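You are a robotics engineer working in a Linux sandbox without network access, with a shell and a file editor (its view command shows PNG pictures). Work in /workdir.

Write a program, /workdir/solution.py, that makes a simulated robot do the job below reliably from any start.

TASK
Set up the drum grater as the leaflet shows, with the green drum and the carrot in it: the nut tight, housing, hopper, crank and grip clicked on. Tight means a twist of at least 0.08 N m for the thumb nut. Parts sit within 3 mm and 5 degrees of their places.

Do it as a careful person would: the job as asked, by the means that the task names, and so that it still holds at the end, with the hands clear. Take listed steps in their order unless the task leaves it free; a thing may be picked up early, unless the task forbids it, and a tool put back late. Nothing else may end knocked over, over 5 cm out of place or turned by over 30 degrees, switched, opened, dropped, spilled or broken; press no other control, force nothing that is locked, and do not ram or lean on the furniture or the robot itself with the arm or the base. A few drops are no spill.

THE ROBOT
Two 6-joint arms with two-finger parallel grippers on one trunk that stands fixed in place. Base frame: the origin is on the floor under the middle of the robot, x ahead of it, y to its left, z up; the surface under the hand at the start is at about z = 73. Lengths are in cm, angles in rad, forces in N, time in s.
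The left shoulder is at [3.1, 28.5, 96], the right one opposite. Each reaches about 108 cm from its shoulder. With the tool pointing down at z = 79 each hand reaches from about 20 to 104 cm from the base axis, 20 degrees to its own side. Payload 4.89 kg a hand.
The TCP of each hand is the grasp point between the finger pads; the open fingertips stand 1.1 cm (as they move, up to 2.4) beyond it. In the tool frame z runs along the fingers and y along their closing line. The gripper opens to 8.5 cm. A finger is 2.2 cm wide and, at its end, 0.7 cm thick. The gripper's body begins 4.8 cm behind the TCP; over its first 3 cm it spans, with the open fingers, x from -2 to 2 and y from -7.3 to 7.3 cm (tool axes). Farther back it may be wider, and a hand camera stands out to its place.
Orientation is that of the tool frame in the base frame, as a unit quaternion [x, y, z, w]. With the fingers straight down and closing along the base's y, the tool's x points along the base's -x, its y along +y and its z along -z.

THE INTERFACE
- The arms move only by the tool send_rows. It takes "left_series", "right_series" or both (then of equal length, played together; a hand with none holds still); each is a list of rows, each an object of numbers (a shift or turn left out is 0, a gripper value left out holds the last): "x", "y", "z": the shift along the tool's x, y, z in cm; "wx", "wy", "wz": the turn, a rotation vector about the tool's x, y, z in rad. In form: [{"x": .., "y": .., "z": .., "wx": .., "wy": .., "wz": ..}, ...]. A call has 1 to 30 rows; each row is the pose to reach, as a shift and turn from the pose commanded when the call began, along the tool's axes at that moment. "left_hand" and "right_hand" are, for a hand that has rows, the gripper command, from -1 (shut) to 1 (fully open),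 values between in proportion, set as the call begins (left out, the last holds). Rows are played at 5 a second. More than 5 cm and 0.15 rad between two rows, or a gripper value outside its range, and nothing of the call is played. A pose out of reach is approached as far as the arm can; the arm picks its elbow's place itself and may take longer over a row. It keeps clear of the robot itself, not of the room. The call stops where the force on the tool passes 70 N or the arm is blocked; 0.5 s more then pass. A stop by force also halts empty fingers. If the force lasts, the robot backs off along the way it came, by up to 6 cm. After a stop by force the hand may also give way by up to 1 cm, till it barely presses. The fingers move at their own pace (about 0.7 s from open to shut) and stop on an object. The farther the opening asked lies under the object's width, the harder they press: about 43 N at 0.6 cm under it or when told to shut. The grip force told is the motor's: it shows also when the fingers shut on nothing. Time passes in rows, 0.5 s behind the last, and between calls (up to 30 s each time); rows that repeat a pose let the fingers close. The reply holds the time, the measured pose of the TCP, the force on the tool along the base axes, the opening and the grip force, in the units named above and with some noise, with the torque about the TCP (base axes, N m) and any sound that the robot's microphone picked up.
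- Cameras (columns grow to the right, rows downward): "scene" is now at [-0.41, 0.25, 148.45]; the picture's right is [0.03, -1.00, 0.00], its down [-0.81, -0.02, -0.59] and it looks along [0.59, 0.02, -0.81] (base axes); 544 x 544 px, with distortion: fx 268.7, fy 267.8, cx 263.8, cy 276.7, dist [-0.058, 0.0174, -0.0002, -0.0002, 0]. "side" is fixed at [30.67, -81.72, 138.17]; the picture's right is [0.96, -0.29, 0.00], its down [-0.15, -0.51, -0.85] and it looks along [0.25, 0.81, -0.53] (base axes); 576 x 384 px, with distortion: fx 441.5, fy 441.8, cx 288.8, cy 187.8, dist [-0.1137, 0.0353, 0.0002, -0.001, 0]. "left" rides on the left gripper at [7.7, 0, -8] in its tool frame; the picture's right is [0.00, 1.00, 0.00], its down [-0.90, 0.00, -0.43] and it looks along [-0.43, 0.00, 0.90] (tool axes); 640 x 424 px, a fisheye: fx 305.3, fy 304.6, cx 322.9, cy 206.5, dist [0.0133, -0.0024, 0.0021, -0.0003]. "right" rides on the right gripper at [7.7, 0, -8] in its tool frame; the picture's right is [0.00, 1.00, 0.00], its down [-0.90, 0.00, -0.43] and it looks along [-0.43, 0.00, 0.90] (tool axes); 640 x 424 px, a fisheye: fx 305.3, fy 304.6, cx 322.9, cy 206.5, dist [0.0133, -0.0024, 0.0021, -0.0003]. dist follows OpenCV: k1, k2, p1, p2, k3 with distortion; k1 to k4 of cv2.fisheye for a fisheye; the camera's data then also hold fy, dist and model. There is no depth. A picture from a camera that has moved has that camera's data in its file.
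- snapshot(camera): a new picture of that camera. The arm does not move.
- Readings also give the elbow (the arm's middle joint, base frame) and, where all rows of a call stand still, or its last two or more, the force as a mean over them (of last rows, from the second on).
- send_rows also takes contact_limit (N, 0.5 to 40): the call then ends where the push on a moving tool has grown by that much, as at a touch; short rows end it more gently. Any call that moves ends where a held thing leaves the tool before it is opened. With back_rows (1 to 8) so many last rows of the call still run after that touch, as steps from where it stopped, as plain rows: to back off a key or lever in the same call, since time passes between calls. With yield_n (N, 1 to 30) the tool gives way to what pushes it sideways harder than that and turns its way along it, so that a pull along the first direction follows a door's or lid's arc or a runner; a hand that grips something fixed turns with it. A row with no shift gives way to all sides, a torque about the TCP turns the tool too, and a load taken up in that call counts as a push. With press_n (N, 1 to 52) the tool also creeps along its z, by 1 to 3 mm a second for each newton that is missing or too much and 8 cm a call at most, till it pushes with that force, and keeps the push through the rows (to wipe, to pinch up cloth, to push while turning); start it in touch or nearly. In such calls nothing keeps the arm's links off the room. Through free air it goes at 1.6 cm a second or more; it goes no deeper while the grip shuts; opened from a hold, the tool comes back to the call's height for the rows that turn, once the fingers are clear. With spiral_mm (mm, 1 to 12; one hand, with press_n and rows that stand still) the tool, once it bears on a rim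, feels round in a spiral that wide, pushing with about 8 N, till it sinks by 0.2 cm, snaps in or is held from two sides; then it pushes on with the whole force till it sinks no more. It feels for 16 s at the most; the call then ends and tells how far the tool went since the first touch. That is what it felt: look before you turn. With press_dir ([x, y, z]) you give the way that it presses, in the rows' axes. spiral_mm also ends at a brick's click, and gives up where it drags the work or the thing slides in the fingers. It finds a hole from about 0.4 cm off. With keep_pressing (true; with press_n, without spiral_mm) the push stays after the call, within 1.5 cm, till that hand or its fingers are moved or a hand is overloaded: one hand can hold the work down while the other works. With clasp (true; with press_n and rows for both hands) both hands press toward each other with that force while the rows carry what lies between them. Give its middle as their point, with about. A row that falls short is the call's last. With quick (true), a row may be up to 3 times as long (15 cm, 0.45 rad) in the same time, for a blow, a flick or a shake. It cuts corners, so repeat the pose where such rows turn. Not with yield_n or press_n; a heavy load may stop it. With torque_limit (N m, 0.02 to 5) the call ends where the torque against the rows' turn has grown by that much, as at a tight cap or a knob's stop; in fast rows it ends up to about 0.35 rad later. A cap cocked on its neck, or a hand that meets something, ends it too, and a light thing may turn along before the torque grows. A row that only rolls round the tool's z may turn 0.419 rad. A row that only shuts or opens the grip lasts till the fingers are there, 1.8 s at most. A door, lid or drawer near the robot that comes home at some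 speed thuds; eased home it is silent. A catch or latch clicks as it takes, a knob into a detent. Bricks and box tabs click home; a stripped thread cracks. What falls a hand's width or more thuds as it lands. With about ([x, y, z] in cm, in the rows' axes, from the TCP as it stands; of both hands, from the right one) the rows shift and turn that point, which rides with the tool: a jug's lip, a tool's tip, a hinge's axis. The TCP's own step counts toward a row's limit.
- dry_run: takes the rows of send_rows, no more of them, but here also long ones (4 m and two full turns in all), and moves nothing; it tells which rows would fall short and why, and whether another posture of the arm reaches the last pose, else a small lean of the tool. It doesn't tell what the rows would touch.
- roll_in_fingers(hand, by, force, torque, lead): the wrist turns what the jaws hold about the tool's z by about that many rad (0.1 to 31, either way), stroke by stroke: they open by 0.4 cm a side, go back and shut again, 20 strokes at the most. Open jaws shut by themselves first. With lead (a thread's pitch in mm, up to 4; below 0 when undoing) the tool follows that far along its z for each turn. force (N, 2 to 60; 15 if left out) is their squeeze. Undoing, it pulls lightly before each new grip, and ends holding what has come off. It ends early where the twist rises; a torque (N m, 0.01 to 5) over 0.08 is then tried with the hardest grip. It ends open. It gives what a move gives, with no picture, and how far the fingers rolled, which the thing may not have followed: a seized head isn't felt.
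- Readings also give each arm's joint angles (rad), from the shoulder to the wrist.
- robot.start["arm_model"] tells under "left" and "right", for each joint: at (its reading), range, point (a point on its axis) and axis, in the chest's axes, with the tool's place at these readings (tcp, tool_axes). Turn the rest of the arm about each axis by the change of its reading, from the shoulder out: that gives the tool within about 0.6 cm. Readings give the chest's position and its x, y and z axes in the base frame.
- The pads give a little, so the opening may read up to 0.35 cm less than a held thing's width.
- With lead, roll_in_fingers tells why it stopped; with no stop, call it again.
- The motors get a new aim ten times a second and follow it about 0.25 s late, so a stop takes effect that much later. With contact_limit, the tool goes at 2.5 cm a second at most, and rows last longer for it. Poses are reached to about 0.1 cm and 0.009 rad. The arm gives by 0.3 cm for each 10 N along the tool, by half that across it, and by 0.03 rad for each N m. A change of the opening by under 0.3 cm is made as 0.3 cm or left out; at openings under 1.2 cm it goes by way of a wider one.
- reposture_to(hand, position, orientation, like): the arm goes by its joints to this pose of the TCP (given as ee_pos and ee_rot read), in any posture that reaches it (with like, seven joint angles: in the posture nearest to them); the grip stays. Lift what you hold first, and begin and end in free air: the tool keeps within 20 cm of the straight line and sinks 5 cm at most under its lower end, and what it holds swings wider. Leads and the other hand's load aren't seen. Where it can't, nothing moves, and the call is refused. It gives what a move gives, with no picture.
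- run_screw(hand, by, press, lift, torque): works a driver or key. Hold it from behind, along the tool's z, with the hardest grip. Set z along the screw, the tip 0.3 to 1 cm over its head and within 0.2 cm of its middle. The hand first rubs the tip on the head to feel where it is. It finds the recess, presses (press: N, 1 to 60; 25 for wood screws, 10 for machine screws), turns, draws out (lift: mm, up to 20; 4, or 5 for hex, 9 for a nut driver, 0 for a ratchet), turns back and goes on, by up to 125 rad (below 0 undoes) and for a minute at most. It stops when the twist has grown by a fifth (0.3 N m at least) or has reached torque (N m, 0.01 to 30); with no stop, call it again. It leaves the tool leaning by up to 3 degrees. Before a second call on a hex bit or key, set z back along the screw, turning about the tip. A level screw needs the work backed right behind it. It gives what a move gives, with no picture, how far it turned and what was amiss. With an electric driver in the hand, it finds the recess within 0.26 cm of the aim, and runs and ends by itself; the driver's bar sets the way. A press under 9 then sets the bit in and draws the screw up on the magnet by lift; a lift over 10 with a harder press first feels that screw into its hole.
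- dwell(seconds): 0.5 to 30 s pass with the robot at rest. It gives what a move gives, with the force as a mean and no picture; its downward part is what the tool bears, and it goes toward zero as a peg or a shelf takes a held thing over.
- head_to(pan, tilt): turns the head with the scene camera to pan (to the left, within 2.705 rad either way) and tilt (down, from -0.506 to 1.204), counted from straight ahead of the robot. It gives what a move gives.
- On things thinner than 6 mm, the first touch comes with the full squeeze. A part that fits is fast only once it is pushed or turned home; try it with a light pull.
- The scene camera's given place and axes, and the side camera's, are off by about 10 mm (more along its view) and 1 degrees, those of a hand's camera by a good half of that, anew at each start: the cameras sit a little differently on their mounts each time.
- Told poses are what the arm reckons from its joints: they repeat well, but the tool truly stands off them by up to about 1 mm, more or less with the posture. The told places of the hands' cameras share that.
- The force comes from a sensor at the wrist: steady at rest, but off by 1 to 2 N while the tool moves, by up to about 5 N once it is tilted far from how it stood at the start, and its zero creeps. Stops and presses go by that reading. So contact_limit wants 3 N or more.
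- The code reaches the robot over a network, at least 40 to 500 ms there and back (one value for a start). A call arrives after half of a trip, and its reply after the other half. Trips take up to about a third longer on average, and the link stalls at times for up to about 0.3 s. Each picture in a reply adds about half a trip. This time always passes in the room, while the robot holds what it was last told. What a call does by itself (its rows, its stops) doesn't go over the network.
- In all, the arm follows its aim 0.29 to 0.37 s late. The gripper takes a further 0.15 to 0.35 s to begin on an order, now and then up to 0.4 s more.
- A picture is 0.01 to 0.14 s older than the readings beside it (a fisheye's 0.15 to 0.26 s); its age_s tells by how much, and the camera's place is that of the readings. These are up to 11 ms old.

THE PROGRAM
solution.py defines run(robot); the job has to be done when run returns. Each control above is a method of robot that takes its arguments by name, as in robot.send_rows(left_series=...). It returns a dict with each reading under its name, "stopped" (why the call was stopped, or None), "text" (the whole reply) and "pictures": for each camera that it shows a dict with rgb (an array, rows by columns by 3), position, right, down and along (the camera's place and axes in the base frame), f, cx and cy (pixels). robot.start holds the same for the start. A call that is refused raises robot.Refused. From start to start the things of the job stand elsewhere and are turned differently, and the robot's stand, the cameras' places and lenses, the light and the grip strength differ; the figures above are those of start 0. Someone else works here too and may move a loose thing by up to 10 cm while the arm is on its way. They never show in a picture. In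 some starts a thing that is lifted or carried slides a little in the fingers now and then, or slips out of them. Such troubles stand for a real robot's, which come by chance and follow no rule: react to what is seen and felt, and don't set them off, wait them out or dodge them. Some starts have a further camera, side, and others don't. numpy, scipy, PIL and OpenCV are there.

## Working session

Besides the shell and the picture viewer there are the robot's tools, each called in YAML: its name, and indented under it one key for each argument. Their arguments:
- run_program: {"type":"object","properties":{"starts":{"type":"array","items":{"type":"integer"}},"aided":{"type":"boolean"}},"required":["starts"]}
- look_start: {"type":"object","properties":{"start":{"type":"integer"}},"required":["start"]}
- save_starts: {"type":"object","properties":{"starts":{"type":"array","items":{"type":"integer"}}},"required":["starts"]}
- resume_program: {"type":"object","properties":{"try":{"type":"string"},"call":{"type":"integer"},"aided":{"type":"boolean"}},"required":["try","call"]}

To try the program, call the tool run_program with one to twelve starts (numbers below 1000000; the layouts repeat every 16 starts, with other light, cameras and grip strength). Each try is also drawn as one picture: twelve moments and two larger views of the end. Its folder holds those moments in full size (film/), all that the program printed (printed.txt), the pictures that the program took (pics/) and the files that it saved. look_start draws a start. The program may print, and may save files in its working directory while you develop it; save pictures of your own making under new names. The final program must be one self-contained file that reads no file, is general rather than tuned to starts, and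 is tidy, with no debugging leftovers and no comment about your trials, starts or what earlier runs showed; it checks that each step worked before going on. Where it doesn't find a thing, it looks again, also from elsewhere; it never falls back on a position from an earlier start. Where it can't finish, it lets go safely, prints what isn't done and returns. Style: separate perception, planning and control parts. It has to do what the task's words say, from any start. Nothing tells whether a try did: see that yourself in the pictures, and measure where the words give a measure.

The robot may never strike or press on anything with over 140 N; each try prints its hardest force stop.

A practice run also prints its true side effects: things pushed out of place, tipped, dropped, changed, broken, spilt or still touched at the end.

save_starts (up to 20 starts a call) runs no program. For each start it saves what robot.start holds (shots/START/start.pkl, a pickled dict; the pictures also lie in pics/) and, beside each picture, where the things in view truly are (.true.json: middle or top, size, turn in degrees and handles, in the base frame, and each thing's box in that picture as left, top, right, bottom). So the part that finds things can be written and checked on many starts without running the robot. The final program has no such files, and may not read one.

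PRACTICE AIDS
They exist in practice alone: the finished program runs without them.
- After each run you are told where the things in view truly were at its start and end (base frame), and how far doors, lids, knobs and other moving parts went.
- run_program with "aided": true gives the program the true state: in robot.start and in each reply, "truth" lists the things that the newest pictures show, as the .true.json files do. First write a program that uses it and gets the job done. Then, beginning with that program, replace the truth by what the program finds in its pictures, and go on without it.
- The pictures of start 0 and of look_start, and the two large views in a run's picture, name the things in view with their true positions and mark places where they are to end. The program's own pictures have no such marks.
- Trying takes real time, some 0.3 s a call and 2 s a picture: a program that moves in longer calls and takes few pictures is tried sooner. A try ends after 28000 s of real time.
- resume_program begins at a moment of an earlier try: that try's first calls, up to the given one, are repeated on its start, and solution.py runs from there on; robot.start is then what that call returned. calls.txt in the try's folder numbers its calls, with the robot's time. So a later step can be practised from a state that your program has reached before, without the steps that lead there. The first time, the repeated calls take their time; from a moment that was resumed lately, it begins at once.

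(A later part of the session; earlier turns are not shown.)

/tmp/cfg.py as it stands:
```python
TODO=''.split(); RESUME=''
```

```bash
cd /workdir; grep -c "SLID crank" runs/02[6-9]_start*/log.txt runs/030*/log.txt runs/053*/log.txt | tr '\n' ' '; echo; awk '/^== crank/,0' runs/059_start67/log.txt | grep -v "^  #.*pic\|^ stand\|^ fitted housing" | grep -v "^  #[0-9]* t[0-9]*  [lr][0-9]*  F" | cut -c1-190 | sed -n 1,110p; tail -12 runs/059_start71/log.txt | cut -c1-150 | grep -v "^  #"; grep -A12 "^== check" runs/059_start71/log.txt | grep -v "^  #"
```

```text
runs/026_start20/log.txt:1 runs/026_start25/log.txt:0 runs/026_start33/log.txt:0 runs/026_start34/log.txt:0 runs/027_start101/log.txt:0 runs/027_start36/log.txt:0 runs/027_start39/log.txt:0 runs/027_start40/log.txt:0 runs/028_start117/log.txt:0 runs/028_start41/log.txt:0 runs/028_start42/log.txt:0 runs/028_start43/log.txt:0 runs/029_start44/log.txt:1 runs/029_start45/log.txt:0 runs/029_start46/log.txt:0 runs/029_start47/log.txt:1 runs/029_start48/log.txt:0 runs/029_start49/log.txt:1 runs/053_start59/log.txt:0 runs/053_start60/log.txt:0 
== crank after call 238 real 598 cpu 73
 examine crank im62 q 0.70 moved [-0.01  0.01  0.02] [1.8 0.9 0.2] at [22.99 -4.44  0.79]
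  #243 t531  r8 right_hand=-0.02 F [ 2.6  1.8 -1.9] M [-0.22  0.21 -0.12] gap 4.140 P [20.01 -4.21  7.77] LF [-0.2 -0.6  0.3] [ 0.04 -0.04  0.01] LP [-5.57  0.04 12.81]  
 confirm crank im64 q 0.87 moved [ 0.01 -0.    0.01] [-0.  -0.   0.1] at [23.   -4.45  0.8 ]
  #246 t535  r9 contact_limit=8 F [ 1.6  1.8 -2.6] M [-0.23  0.05 -0.09] gap 4.140 P [22.69 -4.45  3.55] LF [-0.6 -0.3  0.2] [ 0.03 -0.05  0.01] LP [-5.55  0.04 12.81]  
  #247 t537  r2 right_hand=-1.0 F [ 1.2  1.9 -1.8] M [-0.24  0.04 -0.09] gap 2.010 P [22.68 -4.45  3.56] LF [-0.7 -0.4  0.3] [ 0.06 -0.06  0.02] LP [-5.55  0.04 12.81]  
  #248 t539  r9 contact_limit=7 F [ 2.4  1.9 -2.8] M [-0.23  0.15 -0.13] gap 2.010 P [22.68 -4.47  7.6 ] LF [-0.7 -0.2  0.2] [ 0.01 -0.07  0.01] LP [-5.55  0.04 12.81]  
 held crank im65 q 0.79 moved [ 0.02  0.03 -0.  ] [ 0. -0. -0.] at [23.03 -4.44  4.84]
 picked crank right tilt 30 w 1.960 open 4.160
 held crank im66 q 0.56 moved [ 0.01 -0.02 -0.05] [-0.  -0.2  0. ] at [12.07  0.04 12.14]
 fitted drum im67 q 0.00 moved [0. 0. 0.] [0. 0. 0.] at [-5.77  0.1  12.21]
 fit_slid 1 views unslid 0.40 slid 0.59 by [ 0.31 -0.01 -0.04] [-1. 13. -0.] gap 1.980
 SLID crank im68 q 0.59 moved [ 0.79  0.01 -0.13] [  0.  -12.7   0.6] at [ 9.17 -0.03 11.75]
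crank: the crank has slid in the fingers
== rec255 after call 255 real 661 cpu 75
  #256 t552  l2 left_hand=0.76 F [-0.8  0.1  0.2] M [-0.02 -0.12  0.02] gap 7.520 P [-5.47  0.05 12.8 ]   
 fit_slid 2 views unslid 0.65 slid 0.80 by [ 0.25 -0.01  0.09] [1. 2. 0.] gap 1.980
 FOUND crank im69 q 0.73 moved [-12.98 -13.86  11.73] [  4.2 -39.3  -3.2] at [ -5.11 -13.82  21.54]
 fitted drum im71 q 0.44 moved [ 0.   -0.01 -0.08] [-0.4 -0.2 -0.2] at [-5.68  0.06 12.1 ]
  #269 t582  l18 left_hand=0.73 F [-0.7  0.4 -0.1] M [-0.05 -0.11  0.02] gap 7.520 P [-5.86  0.12 17.85]   
  #271 t586  l10 contact_limit=8 F [-0.3  0.1  0.4] M [-0.02 -0.05  0.01] gap 7.520 P [-5.88  0.   12.71]   
  #272 t590  l10 yield_n=2 left_hand=-1.0 F [-0.4  0.4  0.4] M [-0.05 -0.05  0.02] gap 5.740 P [-5.89  0.01 12.74]   
 fit_slid 1 views unslid 0.56 slid 0.60 by [ 0.08 -0.01 -0.06] [-1.  2. -0.] gap 1.980
 held crank im72 q 0.56 moved [ 0.02 -0.02 -0.04] [-0.3 -0.4  0.1] at [12.12  0.02 12.19]
 fitted drum im73 q 0.00 moved [0. 0. 0.] [0. 0. 0.] at [-5.77  0.12 12.18]
 fit_slid 1 views unslid 0.36 slid 0.61 by [ 0.39  0.   -0.2 ] [-1. 11. -0.] gap 1.980
 SLID crank im74 q 0.61 moved [ 0.91  0.02 -0.17] [  0.1 -10.7   0.6] at [ 9.35 -0.02 11.73]
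crank: the crank has slid in the fingers
== rec278 after call 278 real 725 cpu 79
  #279 t601  l2 left_hand=0.76 F [-0.8  0.1 -0.2] M [-0.03 -0.12  0.01] gap 7.520 P [-5.78  0.02 12.77]   
 fit_slid 2 views unslid 0.45 slid 0.80 by [ 0.01 -0.02  0.31] [0. 5. 0.] gap 1.980
 FOUND crank im75 q 0.73 moved [-13.   -13.74  11.68] [  4.6 -47.1  -3.3] at [ -5.12 -13.71  21.05]
 held crank im77 q 0.78 moved [ 0.03  0.   -0.01] [-0.2 -0.  -0.2] at [-26.12   1.2    3.98]
  #291 t628  r8 contact_limit=6 F [ 2.4  0.1 -0.8] M [-0.03  0.31  0.16] gap 1.980 P [-26.12   0.54   3.91]   
  #292 t631  r16 contact_limit=4 F [2.6 1.1 1. ] M [-0.08  0.33  0.17] gap 1.980 P [-26.14   0.53   3.05]  stopped in row 12 (right hand): TOUCH 
  #293 t632  r2 right_hand=-0.02 F [2.5 1.2 0.3] M [-0.2   0.31  0.17] gap 4.140 P [-26.14   0.53   3.06]   
 examine crank im78 q 0.60 moved [-0.06  0.01 -0.09] [-0.2  0.1  0.3] at [-26.17   1.12  -0.1 ]
  #303 t658  r18 right_hand=-0.02 F [ 1.7  0.4 -0.6] M [-0.05  0.23 -0.01] gap 4.140 P [-26.21   1.01   7.88]   
 confirm crank im80 q 0.70 moved [0.03 0.   0.04] [ 0.  -0.  -0.1] at [-26.15   1.12  -0.06]
  #306 t662  r10 contact_limit=8 F [ 1.3  0.  -0.2] M [-0.01  0.18  0.01] gap 4.140 P [-26.19   1.12   2.77]   
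  #307 t664  r2 right_hand=-1.0 F [ 1.7  0.4 -0.2] M [-0.04  0.21  0.  ] gap 2.010 P [-26.18   1.13   2.79]   
  #308 t666  r9 contact_limit=7 F [ 1.4 -0.1 -1.6] M [-0.    0.19  0.01] gap 2.010 P [-26.23   1.12   6.8 ]   
 held crank im81 q 0.63 moved [0.   0.02 0.02] [ 0.   0.1 -0.2] at [-26.23   1.13   3.96]
 picked crank right tilt 0 w 1.960 open 4.160
 fitted drum im82 q 0.47 moved [ 0.01 -0.   -0.06] [-0.2 -0.3 -0.2] at [-5.66  0.06 12.11]
  #314 t680  l18 left_hand=0.73 F [-0.7 -0.5  0.3] M [ 0.07 -0.11  0.02] gap 7.520 P [-5.9   0.04 17.82]   
  #316 t684  l10 contact_limit=8 F [-0.1  0.1  0.5] M [-0.02 -0.03  0.04] gap 7.520 P [-5.86  0.06 12.76]   
  #317 t688  l10 yield_n=2 left_hand=-1.0 F [ 0.2 -0.   0.7] M [-0.01  0.02  0.03] gap 5.740 P [-5.86  0.06 12.79]   
 fit_slid 1 views unslid 0.52 slid 0.54 by [ 0.39 -0.01 -0.77] [-0. -1. -0.] gap 1.980
 held crank im83 q 0.52 moved [ 0.06  0.03 -0.06] [ 0.3 -0.   0.1] at [12.16 -0.02 12.08]
 fitted drum im84 q 0.24 moved [ 0.    0.01 -0.01] [-0.3  0.1  0.1] at [-5.65  0.06 12.17]
 fit_slid 1 views unslid 0.54 slid 0.54 by [ 0.62 -0.01 -0.98] [ 1.  6. -0.] gap 1.980
 held crank im85 q 0.54 moved [-0.01 -0.02  0.  ] [-0.1  0.1  0. ] at [ 9.18  0.09 12.28]
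 fitted drum im86 q 0.18 moved [0. 0. 0.] [0. 0. 0.] at [-5.62  0.07 12.16]
  #326 t703  r2 contact_limit=5 F [-0.9 -1.   1.2] M [ 0.01 -0.32 -0.27] gap 1.980 P [10.03  0.07 12.17] LF [-3.3 -0.5  1.1] [-0.01 -0.04  0.05] LP [-5.85  0.06 12.79]  
  #327 t706  r22 contact_limit=5 F [-0.8 -1.2  0.7] M [-0.   -0.23 -0.21] gap 1.980 P [ 8.84  0.07 12.15] LF [-0.7  0.4  0.7] [-0.03 -0.    0.07] LP [-5.86  0.07 12.79] stopped in row 13 (ri
 advanced crank short 1.076
  #332 t716  r14 press_n=5.8 press_dir=[ 0.01 -0.    1.  ] F [ 6.1 -1.5 -0.8] M [ 0.01 -0.14 -0.3 ] gap 1.980 P [ 8.62  0.1  12.26] LF [-7.4 -0.4  1. ] [-0.01 -0.06  0.03] LP [-6.12  0.1  12
  #333 t720  r14 press_n=5.8 press_dir=[ 0. -0.  1.] F [ 5.8 -0.9  0.2] M [-0.01 -0.11 -0.22] gap 1.980 P [ 8.62  0.07 12.23] LF [-7.1 -0.7  0.7] [-0.04  0.04  0.01] LP [-6.11  0.08 12.78]  
 slid in crank False short 0.855
  #334 t722  r10 contact_limit=12 F [-2.  -0.3 -0.7] M [-0.02 -0.05 -0.18] gap 1.980 P [11.64  0.12 12.22] LF [-0.6 -0.1  0.4] [ 0.   -0.02  0.03] LP [-5.89  0.06 12.8 ]  
crank: the crank did not go into its seat
== rec334 after call 334 real 864 cpu 85
  #335 t724  l2 left_hand=0.76 F [-0.3  0.2  0.2] M [-0.03 -0.06  0.03] gap 7.520 P [-5.9   0.06 12.8 ]   
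 fit_slid 2 views unslid 0.72 slid 0.74 by [ 0.04  0.05 -0.12] [ 0.  0. -0.] gap 1.980
 FOUND crank im87 q 0.63 moved [-14.4  -11.03  13.79] [ 76.6 -65.6  60.7] at [ -4.42 -13.91  21.21]
 fitted drum im89 q 0.43 moved [ 0.01 -0.01 -0.06] [-0.9 -0.2 -0.3] at [-5.65  0.07 12.09]
  #348 t757  l18 left_hand=0.73 F [-0.5 -0.2  0.4] M [ 0.03 -0.08  0.02] gap 7.520 P [-5.88 -0.06 17.76]   
  #350 t761  l10 contact_limit=8 F [ 0.  -0.1  0.5] M [ 0.02 -0.03  0.04] gap 7.520 P [-5.85  0.07 12.8 ]   
  #351 t764  l10 yield_n=2 left_hand=-1.0 F [ 0.  -0.3  0.8] M [ 0.03 -0.01  0.05] gap 5.780 P [-5.85  0.06 12.82]   
 fit_slid 1 views unslid 0.58 slid 0.57 by [-0.05 -0.01 -0.04] [-1.  1. -0.] gap 1.980
 held crank im90 q 0.58 moved [ 0.03 -0.   -0.05] [ 0.   0.2 -0. ] at [12.13  0.06 12.12]
 fitted drum im91 q 0.18 moved [0. 0. 0.] [0. 0. 0.] at [-5.65  0.07 12.19]
 fit_slid 1 views unslid 0.54 slid 0.57 by [-2.6   0.05  0.37] [-0. 48. -1.] gap 1.980
 held crank im92 q 0.54 moved [-0.   -0.02 -0.01] [-0.2  0.1 -0.1] at [ 9.16  0.07 12.2 ]
 fitted drum im93 q 0.14 moved [0. 0. 0.] [0. 0. 0.] at [-5.61  0.07 12.18]
  #360 t780  r3 contact_limit=5 F [-0.7 -0.9  0.7] M [ 0.01 -0.24 -0.25] gap 1.980 P [ 9.89 -0.07 12.21] LF [-3.5 -0.6  1. ] [0.02 0.01 0.12] LP [-5.83  0.07 12.82]  
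  #361 t783  r22 contact_limit=5 F [-0.8 -0.4  0.4] M [-0.01 -0.19 -0.21] gap 1.980 P [ 8.82 -0.   12.18] LF [-0.7 -0.   0.7] [-0.02  0.03  0.02] LP [-5.86  0.07 12.82] stopped in row 13 (ri
 advanced crank short 1.080
  #364 t790  r14 press_n=4.6 press_dir=[0.01 0.   1.  ] F [ 4.4  0.2 -0.4] M [ 0.01 -0.29 -0.13] gap 1.980 P [ 8.68  0.06 12.29] LF [-5.4 -0.5  0.4] [ 0.03 -0.04 -0.02] LP [-6.04  0.08 12.8 
  #365 t793  r14 press_n=4.6 press_dir=[0.01 0.   1.  ] F [ 5.1 -0.7  1. ] M [ 0.01 -0.24 -0.18] gap 1.980 P [ 8.6   0.07 12.22] LF [-6.8 -0.8  0.9] [0.03 0.   0.02] LP [-6.08  0.07 12.81]  
 slid in crank False short 0.860
  #366 t796  r10 contact_limit=12 F [-1.3 -0.8 -0.1] M [-0.01 -0.14 -0.24] gap 1.980 P [11.69 -0.   12.21] LF [-0.3 -0.3 -0.1] [ 0.01 -0.03  0.02] LP [-5.87  0.08 12.82]  
crank: the crank did not go into its seat
== rec366 after call 366 real 950 cpu 89
  #367 t798  l2 left_hand=0.76 F [-0.5  0.1  0.1] M [ 0.   -0.09  0.02] gap 7.520 P [-5.87  0.08 12.82]   
 fit_slid 2 views unslid 0.74 slid 0.74 by [ 0.01  0.01 -0.03] [0. 1. 0.] gap 1.980
 FOUND crank im94 q 0.65 moved [-14.44 -10.77  13.77] [ 77.  -64.7  60.8] at [ -4.43 -13.81  21.24]
 fit_slid 1 views unslid 0.65 slid 0.70 by [-0.11  0.03  0.2 ] [ 1. -1.  0.] gap 1.980
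 held crank im96 q 0.65 moved [-0.01 -0.01 -0.02] [-0.1 -0.  -0. ] at [-26.19   1.09   4.09]
  #378 t824  r8 contact_limit=6 F [ 1.9 -0.1 -0.6] M [-0.01  0.26  0.02] gap 1.980 P [-25.99   1.11   3.56]   
  #379 t827  r15 contact_limit=4 F [ 0.8  0.2 -0.1] M [-0.01  0.11  0.01] gap 1.980 P [-26.11   1.13   2.81]  stopped in row 12 (right hand): TOUCH 
  #380 t829  r2 right_hand=-0.02 F [ 0.8  0.1 -0.4] M [-0.02  0.11  0.02] gap 4.220 P [-26.1    1.13   2.8 ]   
 examine crank im97 q 0.62 moved [ 0.    0.05 -0.15] [-0.1  0.4 -0. ] at [-26.14   1.17  -0.13]
  #390 t852  r10 right_hand=-0.02 F [ 1.8  1.  -0.5] M [-0.12  0.24  0.  ] gap 4.220 P [-26.26   1.09   7.93]   
 confirm crank im99 q 0.73 moved [0.01 0.01 0.02] [ 0. -0.  0.] at [-26.13   1.17  -0.11]
  #393 t857  r10 contact_limit=8 F [ 0.8  1.  -0.4] M [-0.15  0.11  0.01] gap 4.220 P [-26.11   1.15   2.76]   
  #394 t858  r2 right_hand=-1.0 F [ 1.4  0.  -0.1] M [0.01 0.2  0.01] gap 1.980 P [-26.12   1.13   2.77]   
  #395 t861  r9 contact_limit=7 F [ 1.3  0.  -1.3] M [-0.01  0.18 -0.01] gap 1.980 P [-26.15   1.13   6.71]   
 held crank im100 q 0.69 moved [-0.05  0.06  0.06] [ 0.3 -0.1  0.2] at [-26.18   1.24   3.88]
 picked crank right tilt 0 w 1.960 open 4.160
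 fitted drum im101 q 0.49 moved [ 0.   -0.03 -0.05] [ 0.1 -0.1 -0.3] at [-5.68  0.06 12.11]
  #401 t875  l18 left_hand=0.73 F [-0.5  0.2  0.1] M [-0.03 -0.07  0.01] gap 7.520 P [-5.91  0.06 17.73]   
  #403 t879  l10 contact_limit=8 F [ 0.  -0.4  0.5] M [ 0.06 -0.03  0.04] gap 7.520 P [-5.86  0.02 12.76]   
  #404 t882  l10 yield_n=2 left_hand=-1.0 F [-0.1 -0.3  0.5] M [ 0.06 -0.04  0.04] gap 5.740 P [-5.86  0.03 12.78]   
 fit_slid 1 views unslid 0.55 slid 0.56 by [ 0.12  0.01 -0.39] [ 0.  1. -1.] gap 1.980
 held crank im102 q 0.55 moved [ 0.02 -0.01 -0.03] [0.2 0.1 0.1] at [12.16  0.   12.15]
 fitted drum im103 q 0.18 moved [0. 0. 0.] [0. 0. 0.] at [-5.67  0.09 12.16]
 fit_slid 1 views unslid 0.51 slid 0.54 by [ 0.65  0.   -1.04] [0. 8. 1.] gap 1.980
 held crank im104 q 0.51 moved [-0.   -0.04  0.  ] [-0.3 -0.  -0.2] at [ 9.1   0.01 12.24]
 SEATED pusher True [-0.05  0.08  2.43]
== check after call 581 real 1419 cpu 134
 stand stand im142 q 0.64 moved [-0.07 -0.04  0.02] [-0.  -0.   0.1] at [ 0.  -0.   0.1]
 seated bowl im142 q 0.78 moved [-0.01 -0.12  0.01] [-0.1  0.   0. ] at [-7.42 -0.09  1.7 ]
 SEATED bowl True [-0.01  0.1   0.14]
== end after call 587 real 1429 cpu 135
== check after call 581 real 1419 cpu 134
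 stand stand im142 q 0.64 moved [-0.07 -0.04  0.02] [-0.  -0.   0.1] at [ 0.  -0.   0.1]
 seated bowl im142 q 0.78 moved [-0.01 -0.12  0.01] [-0.1  0.   0. ] at [-7.42 -0.09  1.7 ]
 SEATED bowl True [-0.01  0.1   0.14]
== end after call 587 real 1429 cpu 135grep: runs/030*/log.txt: No such file or directory
```

View /workdir/runs/059_start67/ov2.png

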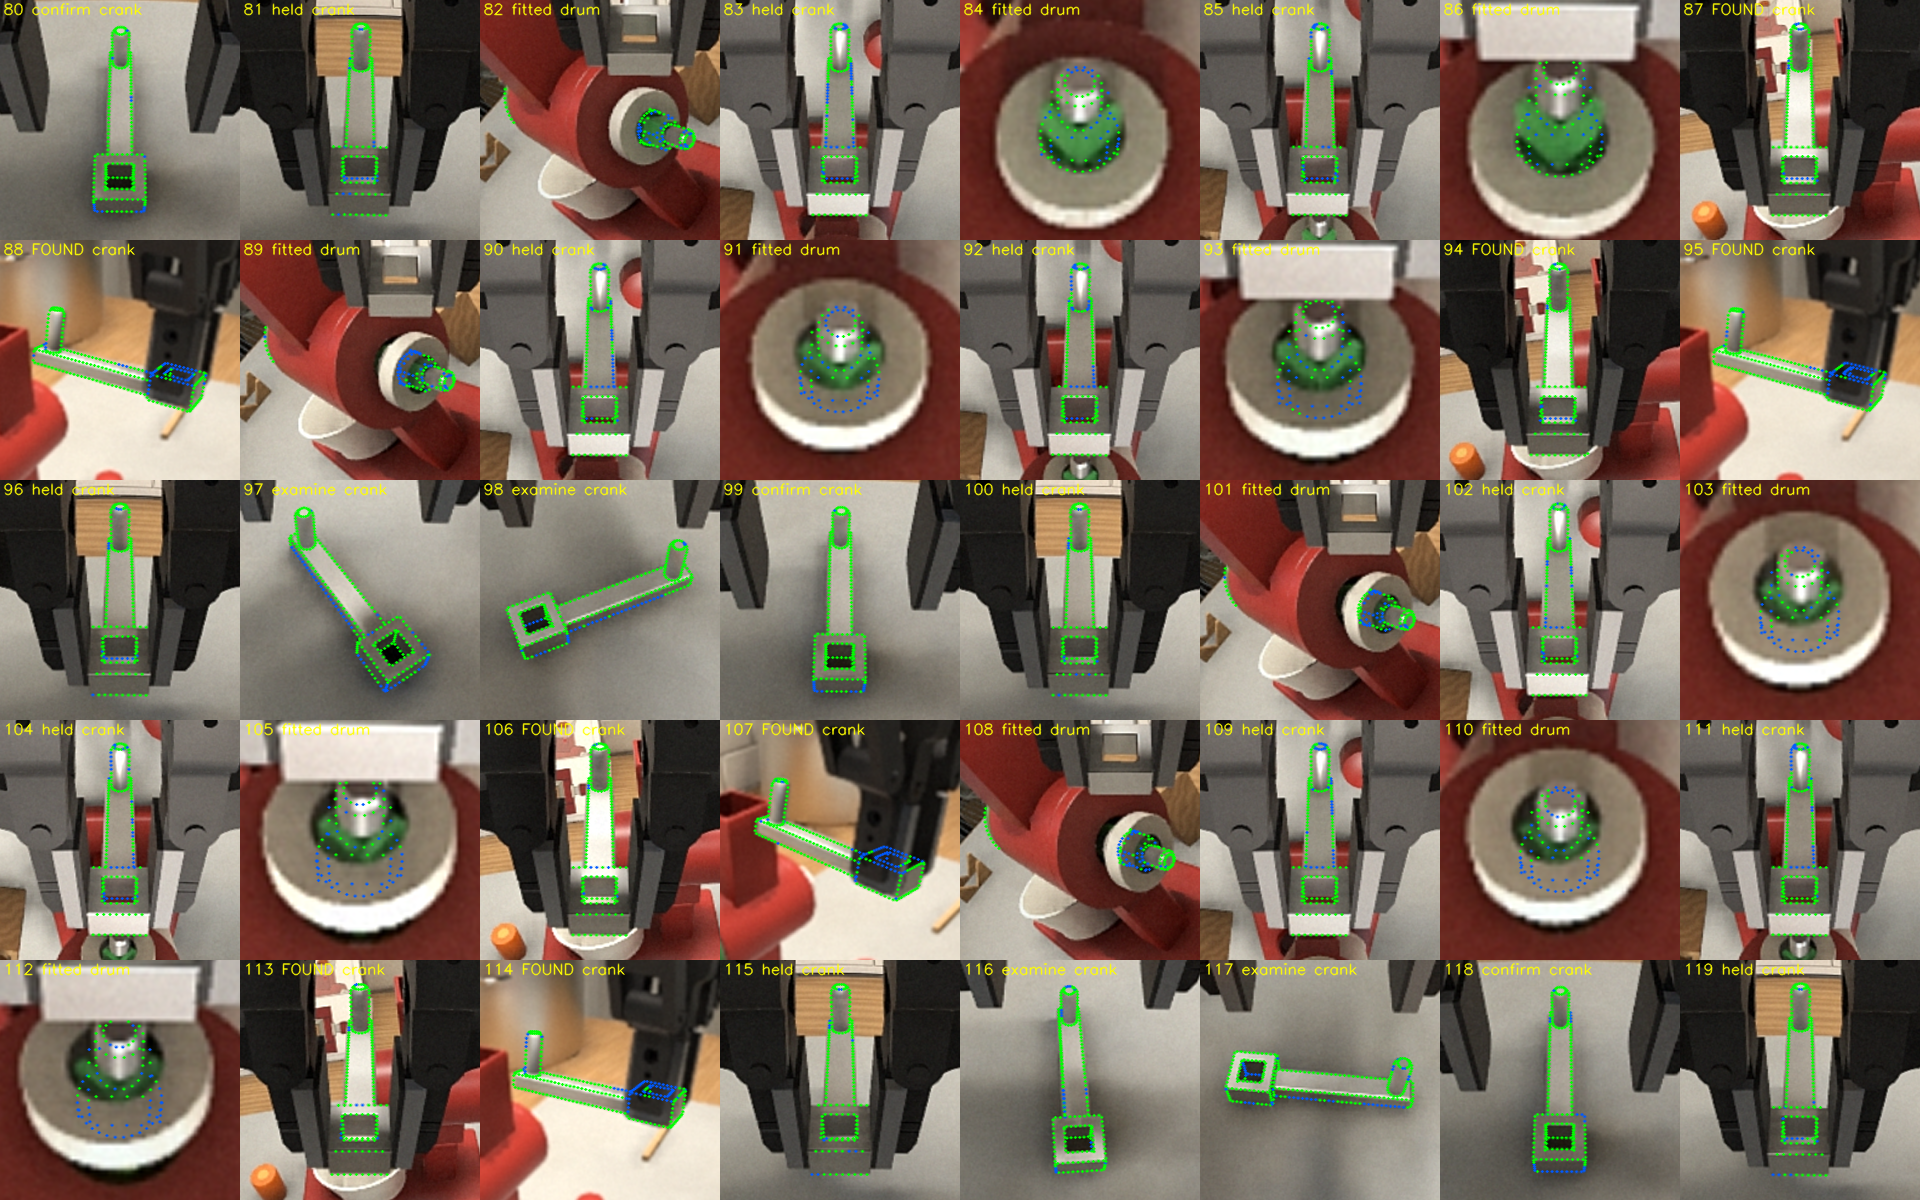

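```bash
cd /workdir; ls; ls dev src; wc -l src/*.py; cat dev/build.sh; cat dev/mk.sh
```

```text
__pycache__
dev
pics
runs
shots
solution.py
src
start0
tab.py
dev:
TEXT
base0.py
base1.py
build.sh
cal0.pkl
cal1.pkl
cal11.pkl
cal12.pkl
cal13.pkl
cal14.pkl
cal15.pkl
cal2.pkl
cal3.pkl
cal4.pkl
cal5.pkl
cal6.pkl
cal8.pkl
exp_drop.py
final_candidate_1.py
final_candidate_2.py
final_candidate_3.py
final_candidate_4.py
inject.py
inv0.pkl
inv1.pkl
inv11.pkl
inv12.pkl
inv13.pkl
inv14.pkl
inv15.pkl
inv2.pkl
inv3.pkl
inv4.pkl
inv5.pkl
inv6.pkl
inv8.pkl
lib.py
log.sh
m1.py
m2.py
m3.py
m4.py
measure.pkl
measure.py
measure2.pkl
measure3.pkl
mk.sh
mont.py
part.sh
run_dev.py
run_survey.py
shapes_param.py
src_candidate1
sub.py
sum.sh
sv.py
t1.py
t10.py
t11.py
t12.py
t2.py
t20.py
t21.py
t22.py
t3.py
t30.py
t31.py
t32.py
t33.py
t34.py
t4.py
t5.py
t6.py
t7.py
t8.py
t9.py
t_tip.py

src:
00_head.py
10_solid.py
12_parts.py
20_view.py
24_fit.py
26_find.py
40_kin.py
42_world.py
44_grasp.py
46_transfer.py
60_control.py
70_survey.py
80_work.py
90_job.py
    81 src/00_head.py
   146 src/10_solid.py
   136 src/12_parts.py
   172 src/20_view.py
   221 src/24_fit.py
   158 src/26_find.py
    73 src/40_kin.py
   306 src/42_world.py
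   105 src/44_grasp.py
   361 src/46_transfer.py
   191 src/60_control.py
   333 src/70_survey.py
   582 src/80_work.py
    97 src/90_job.py
  2962 total
#!/bin/bash
# usage: build.sh [extra file appended]
cd /workdir; cat src/[0-9]*.py > solution.py; for f in "$@"; do cat $f >> solution.py; done; python3 -m py_compile solution.py
#!/bin/bash
# usage: mk.sh "bowl housing" [resume checkpoint]
cd /workdir; echo "TODO='$1'.split(); RESUME='$2'" > /tmp/cfg.py; shift; shift; dev/build.sh dev/run_dev.py /tmp/cfg.py "$@"
```

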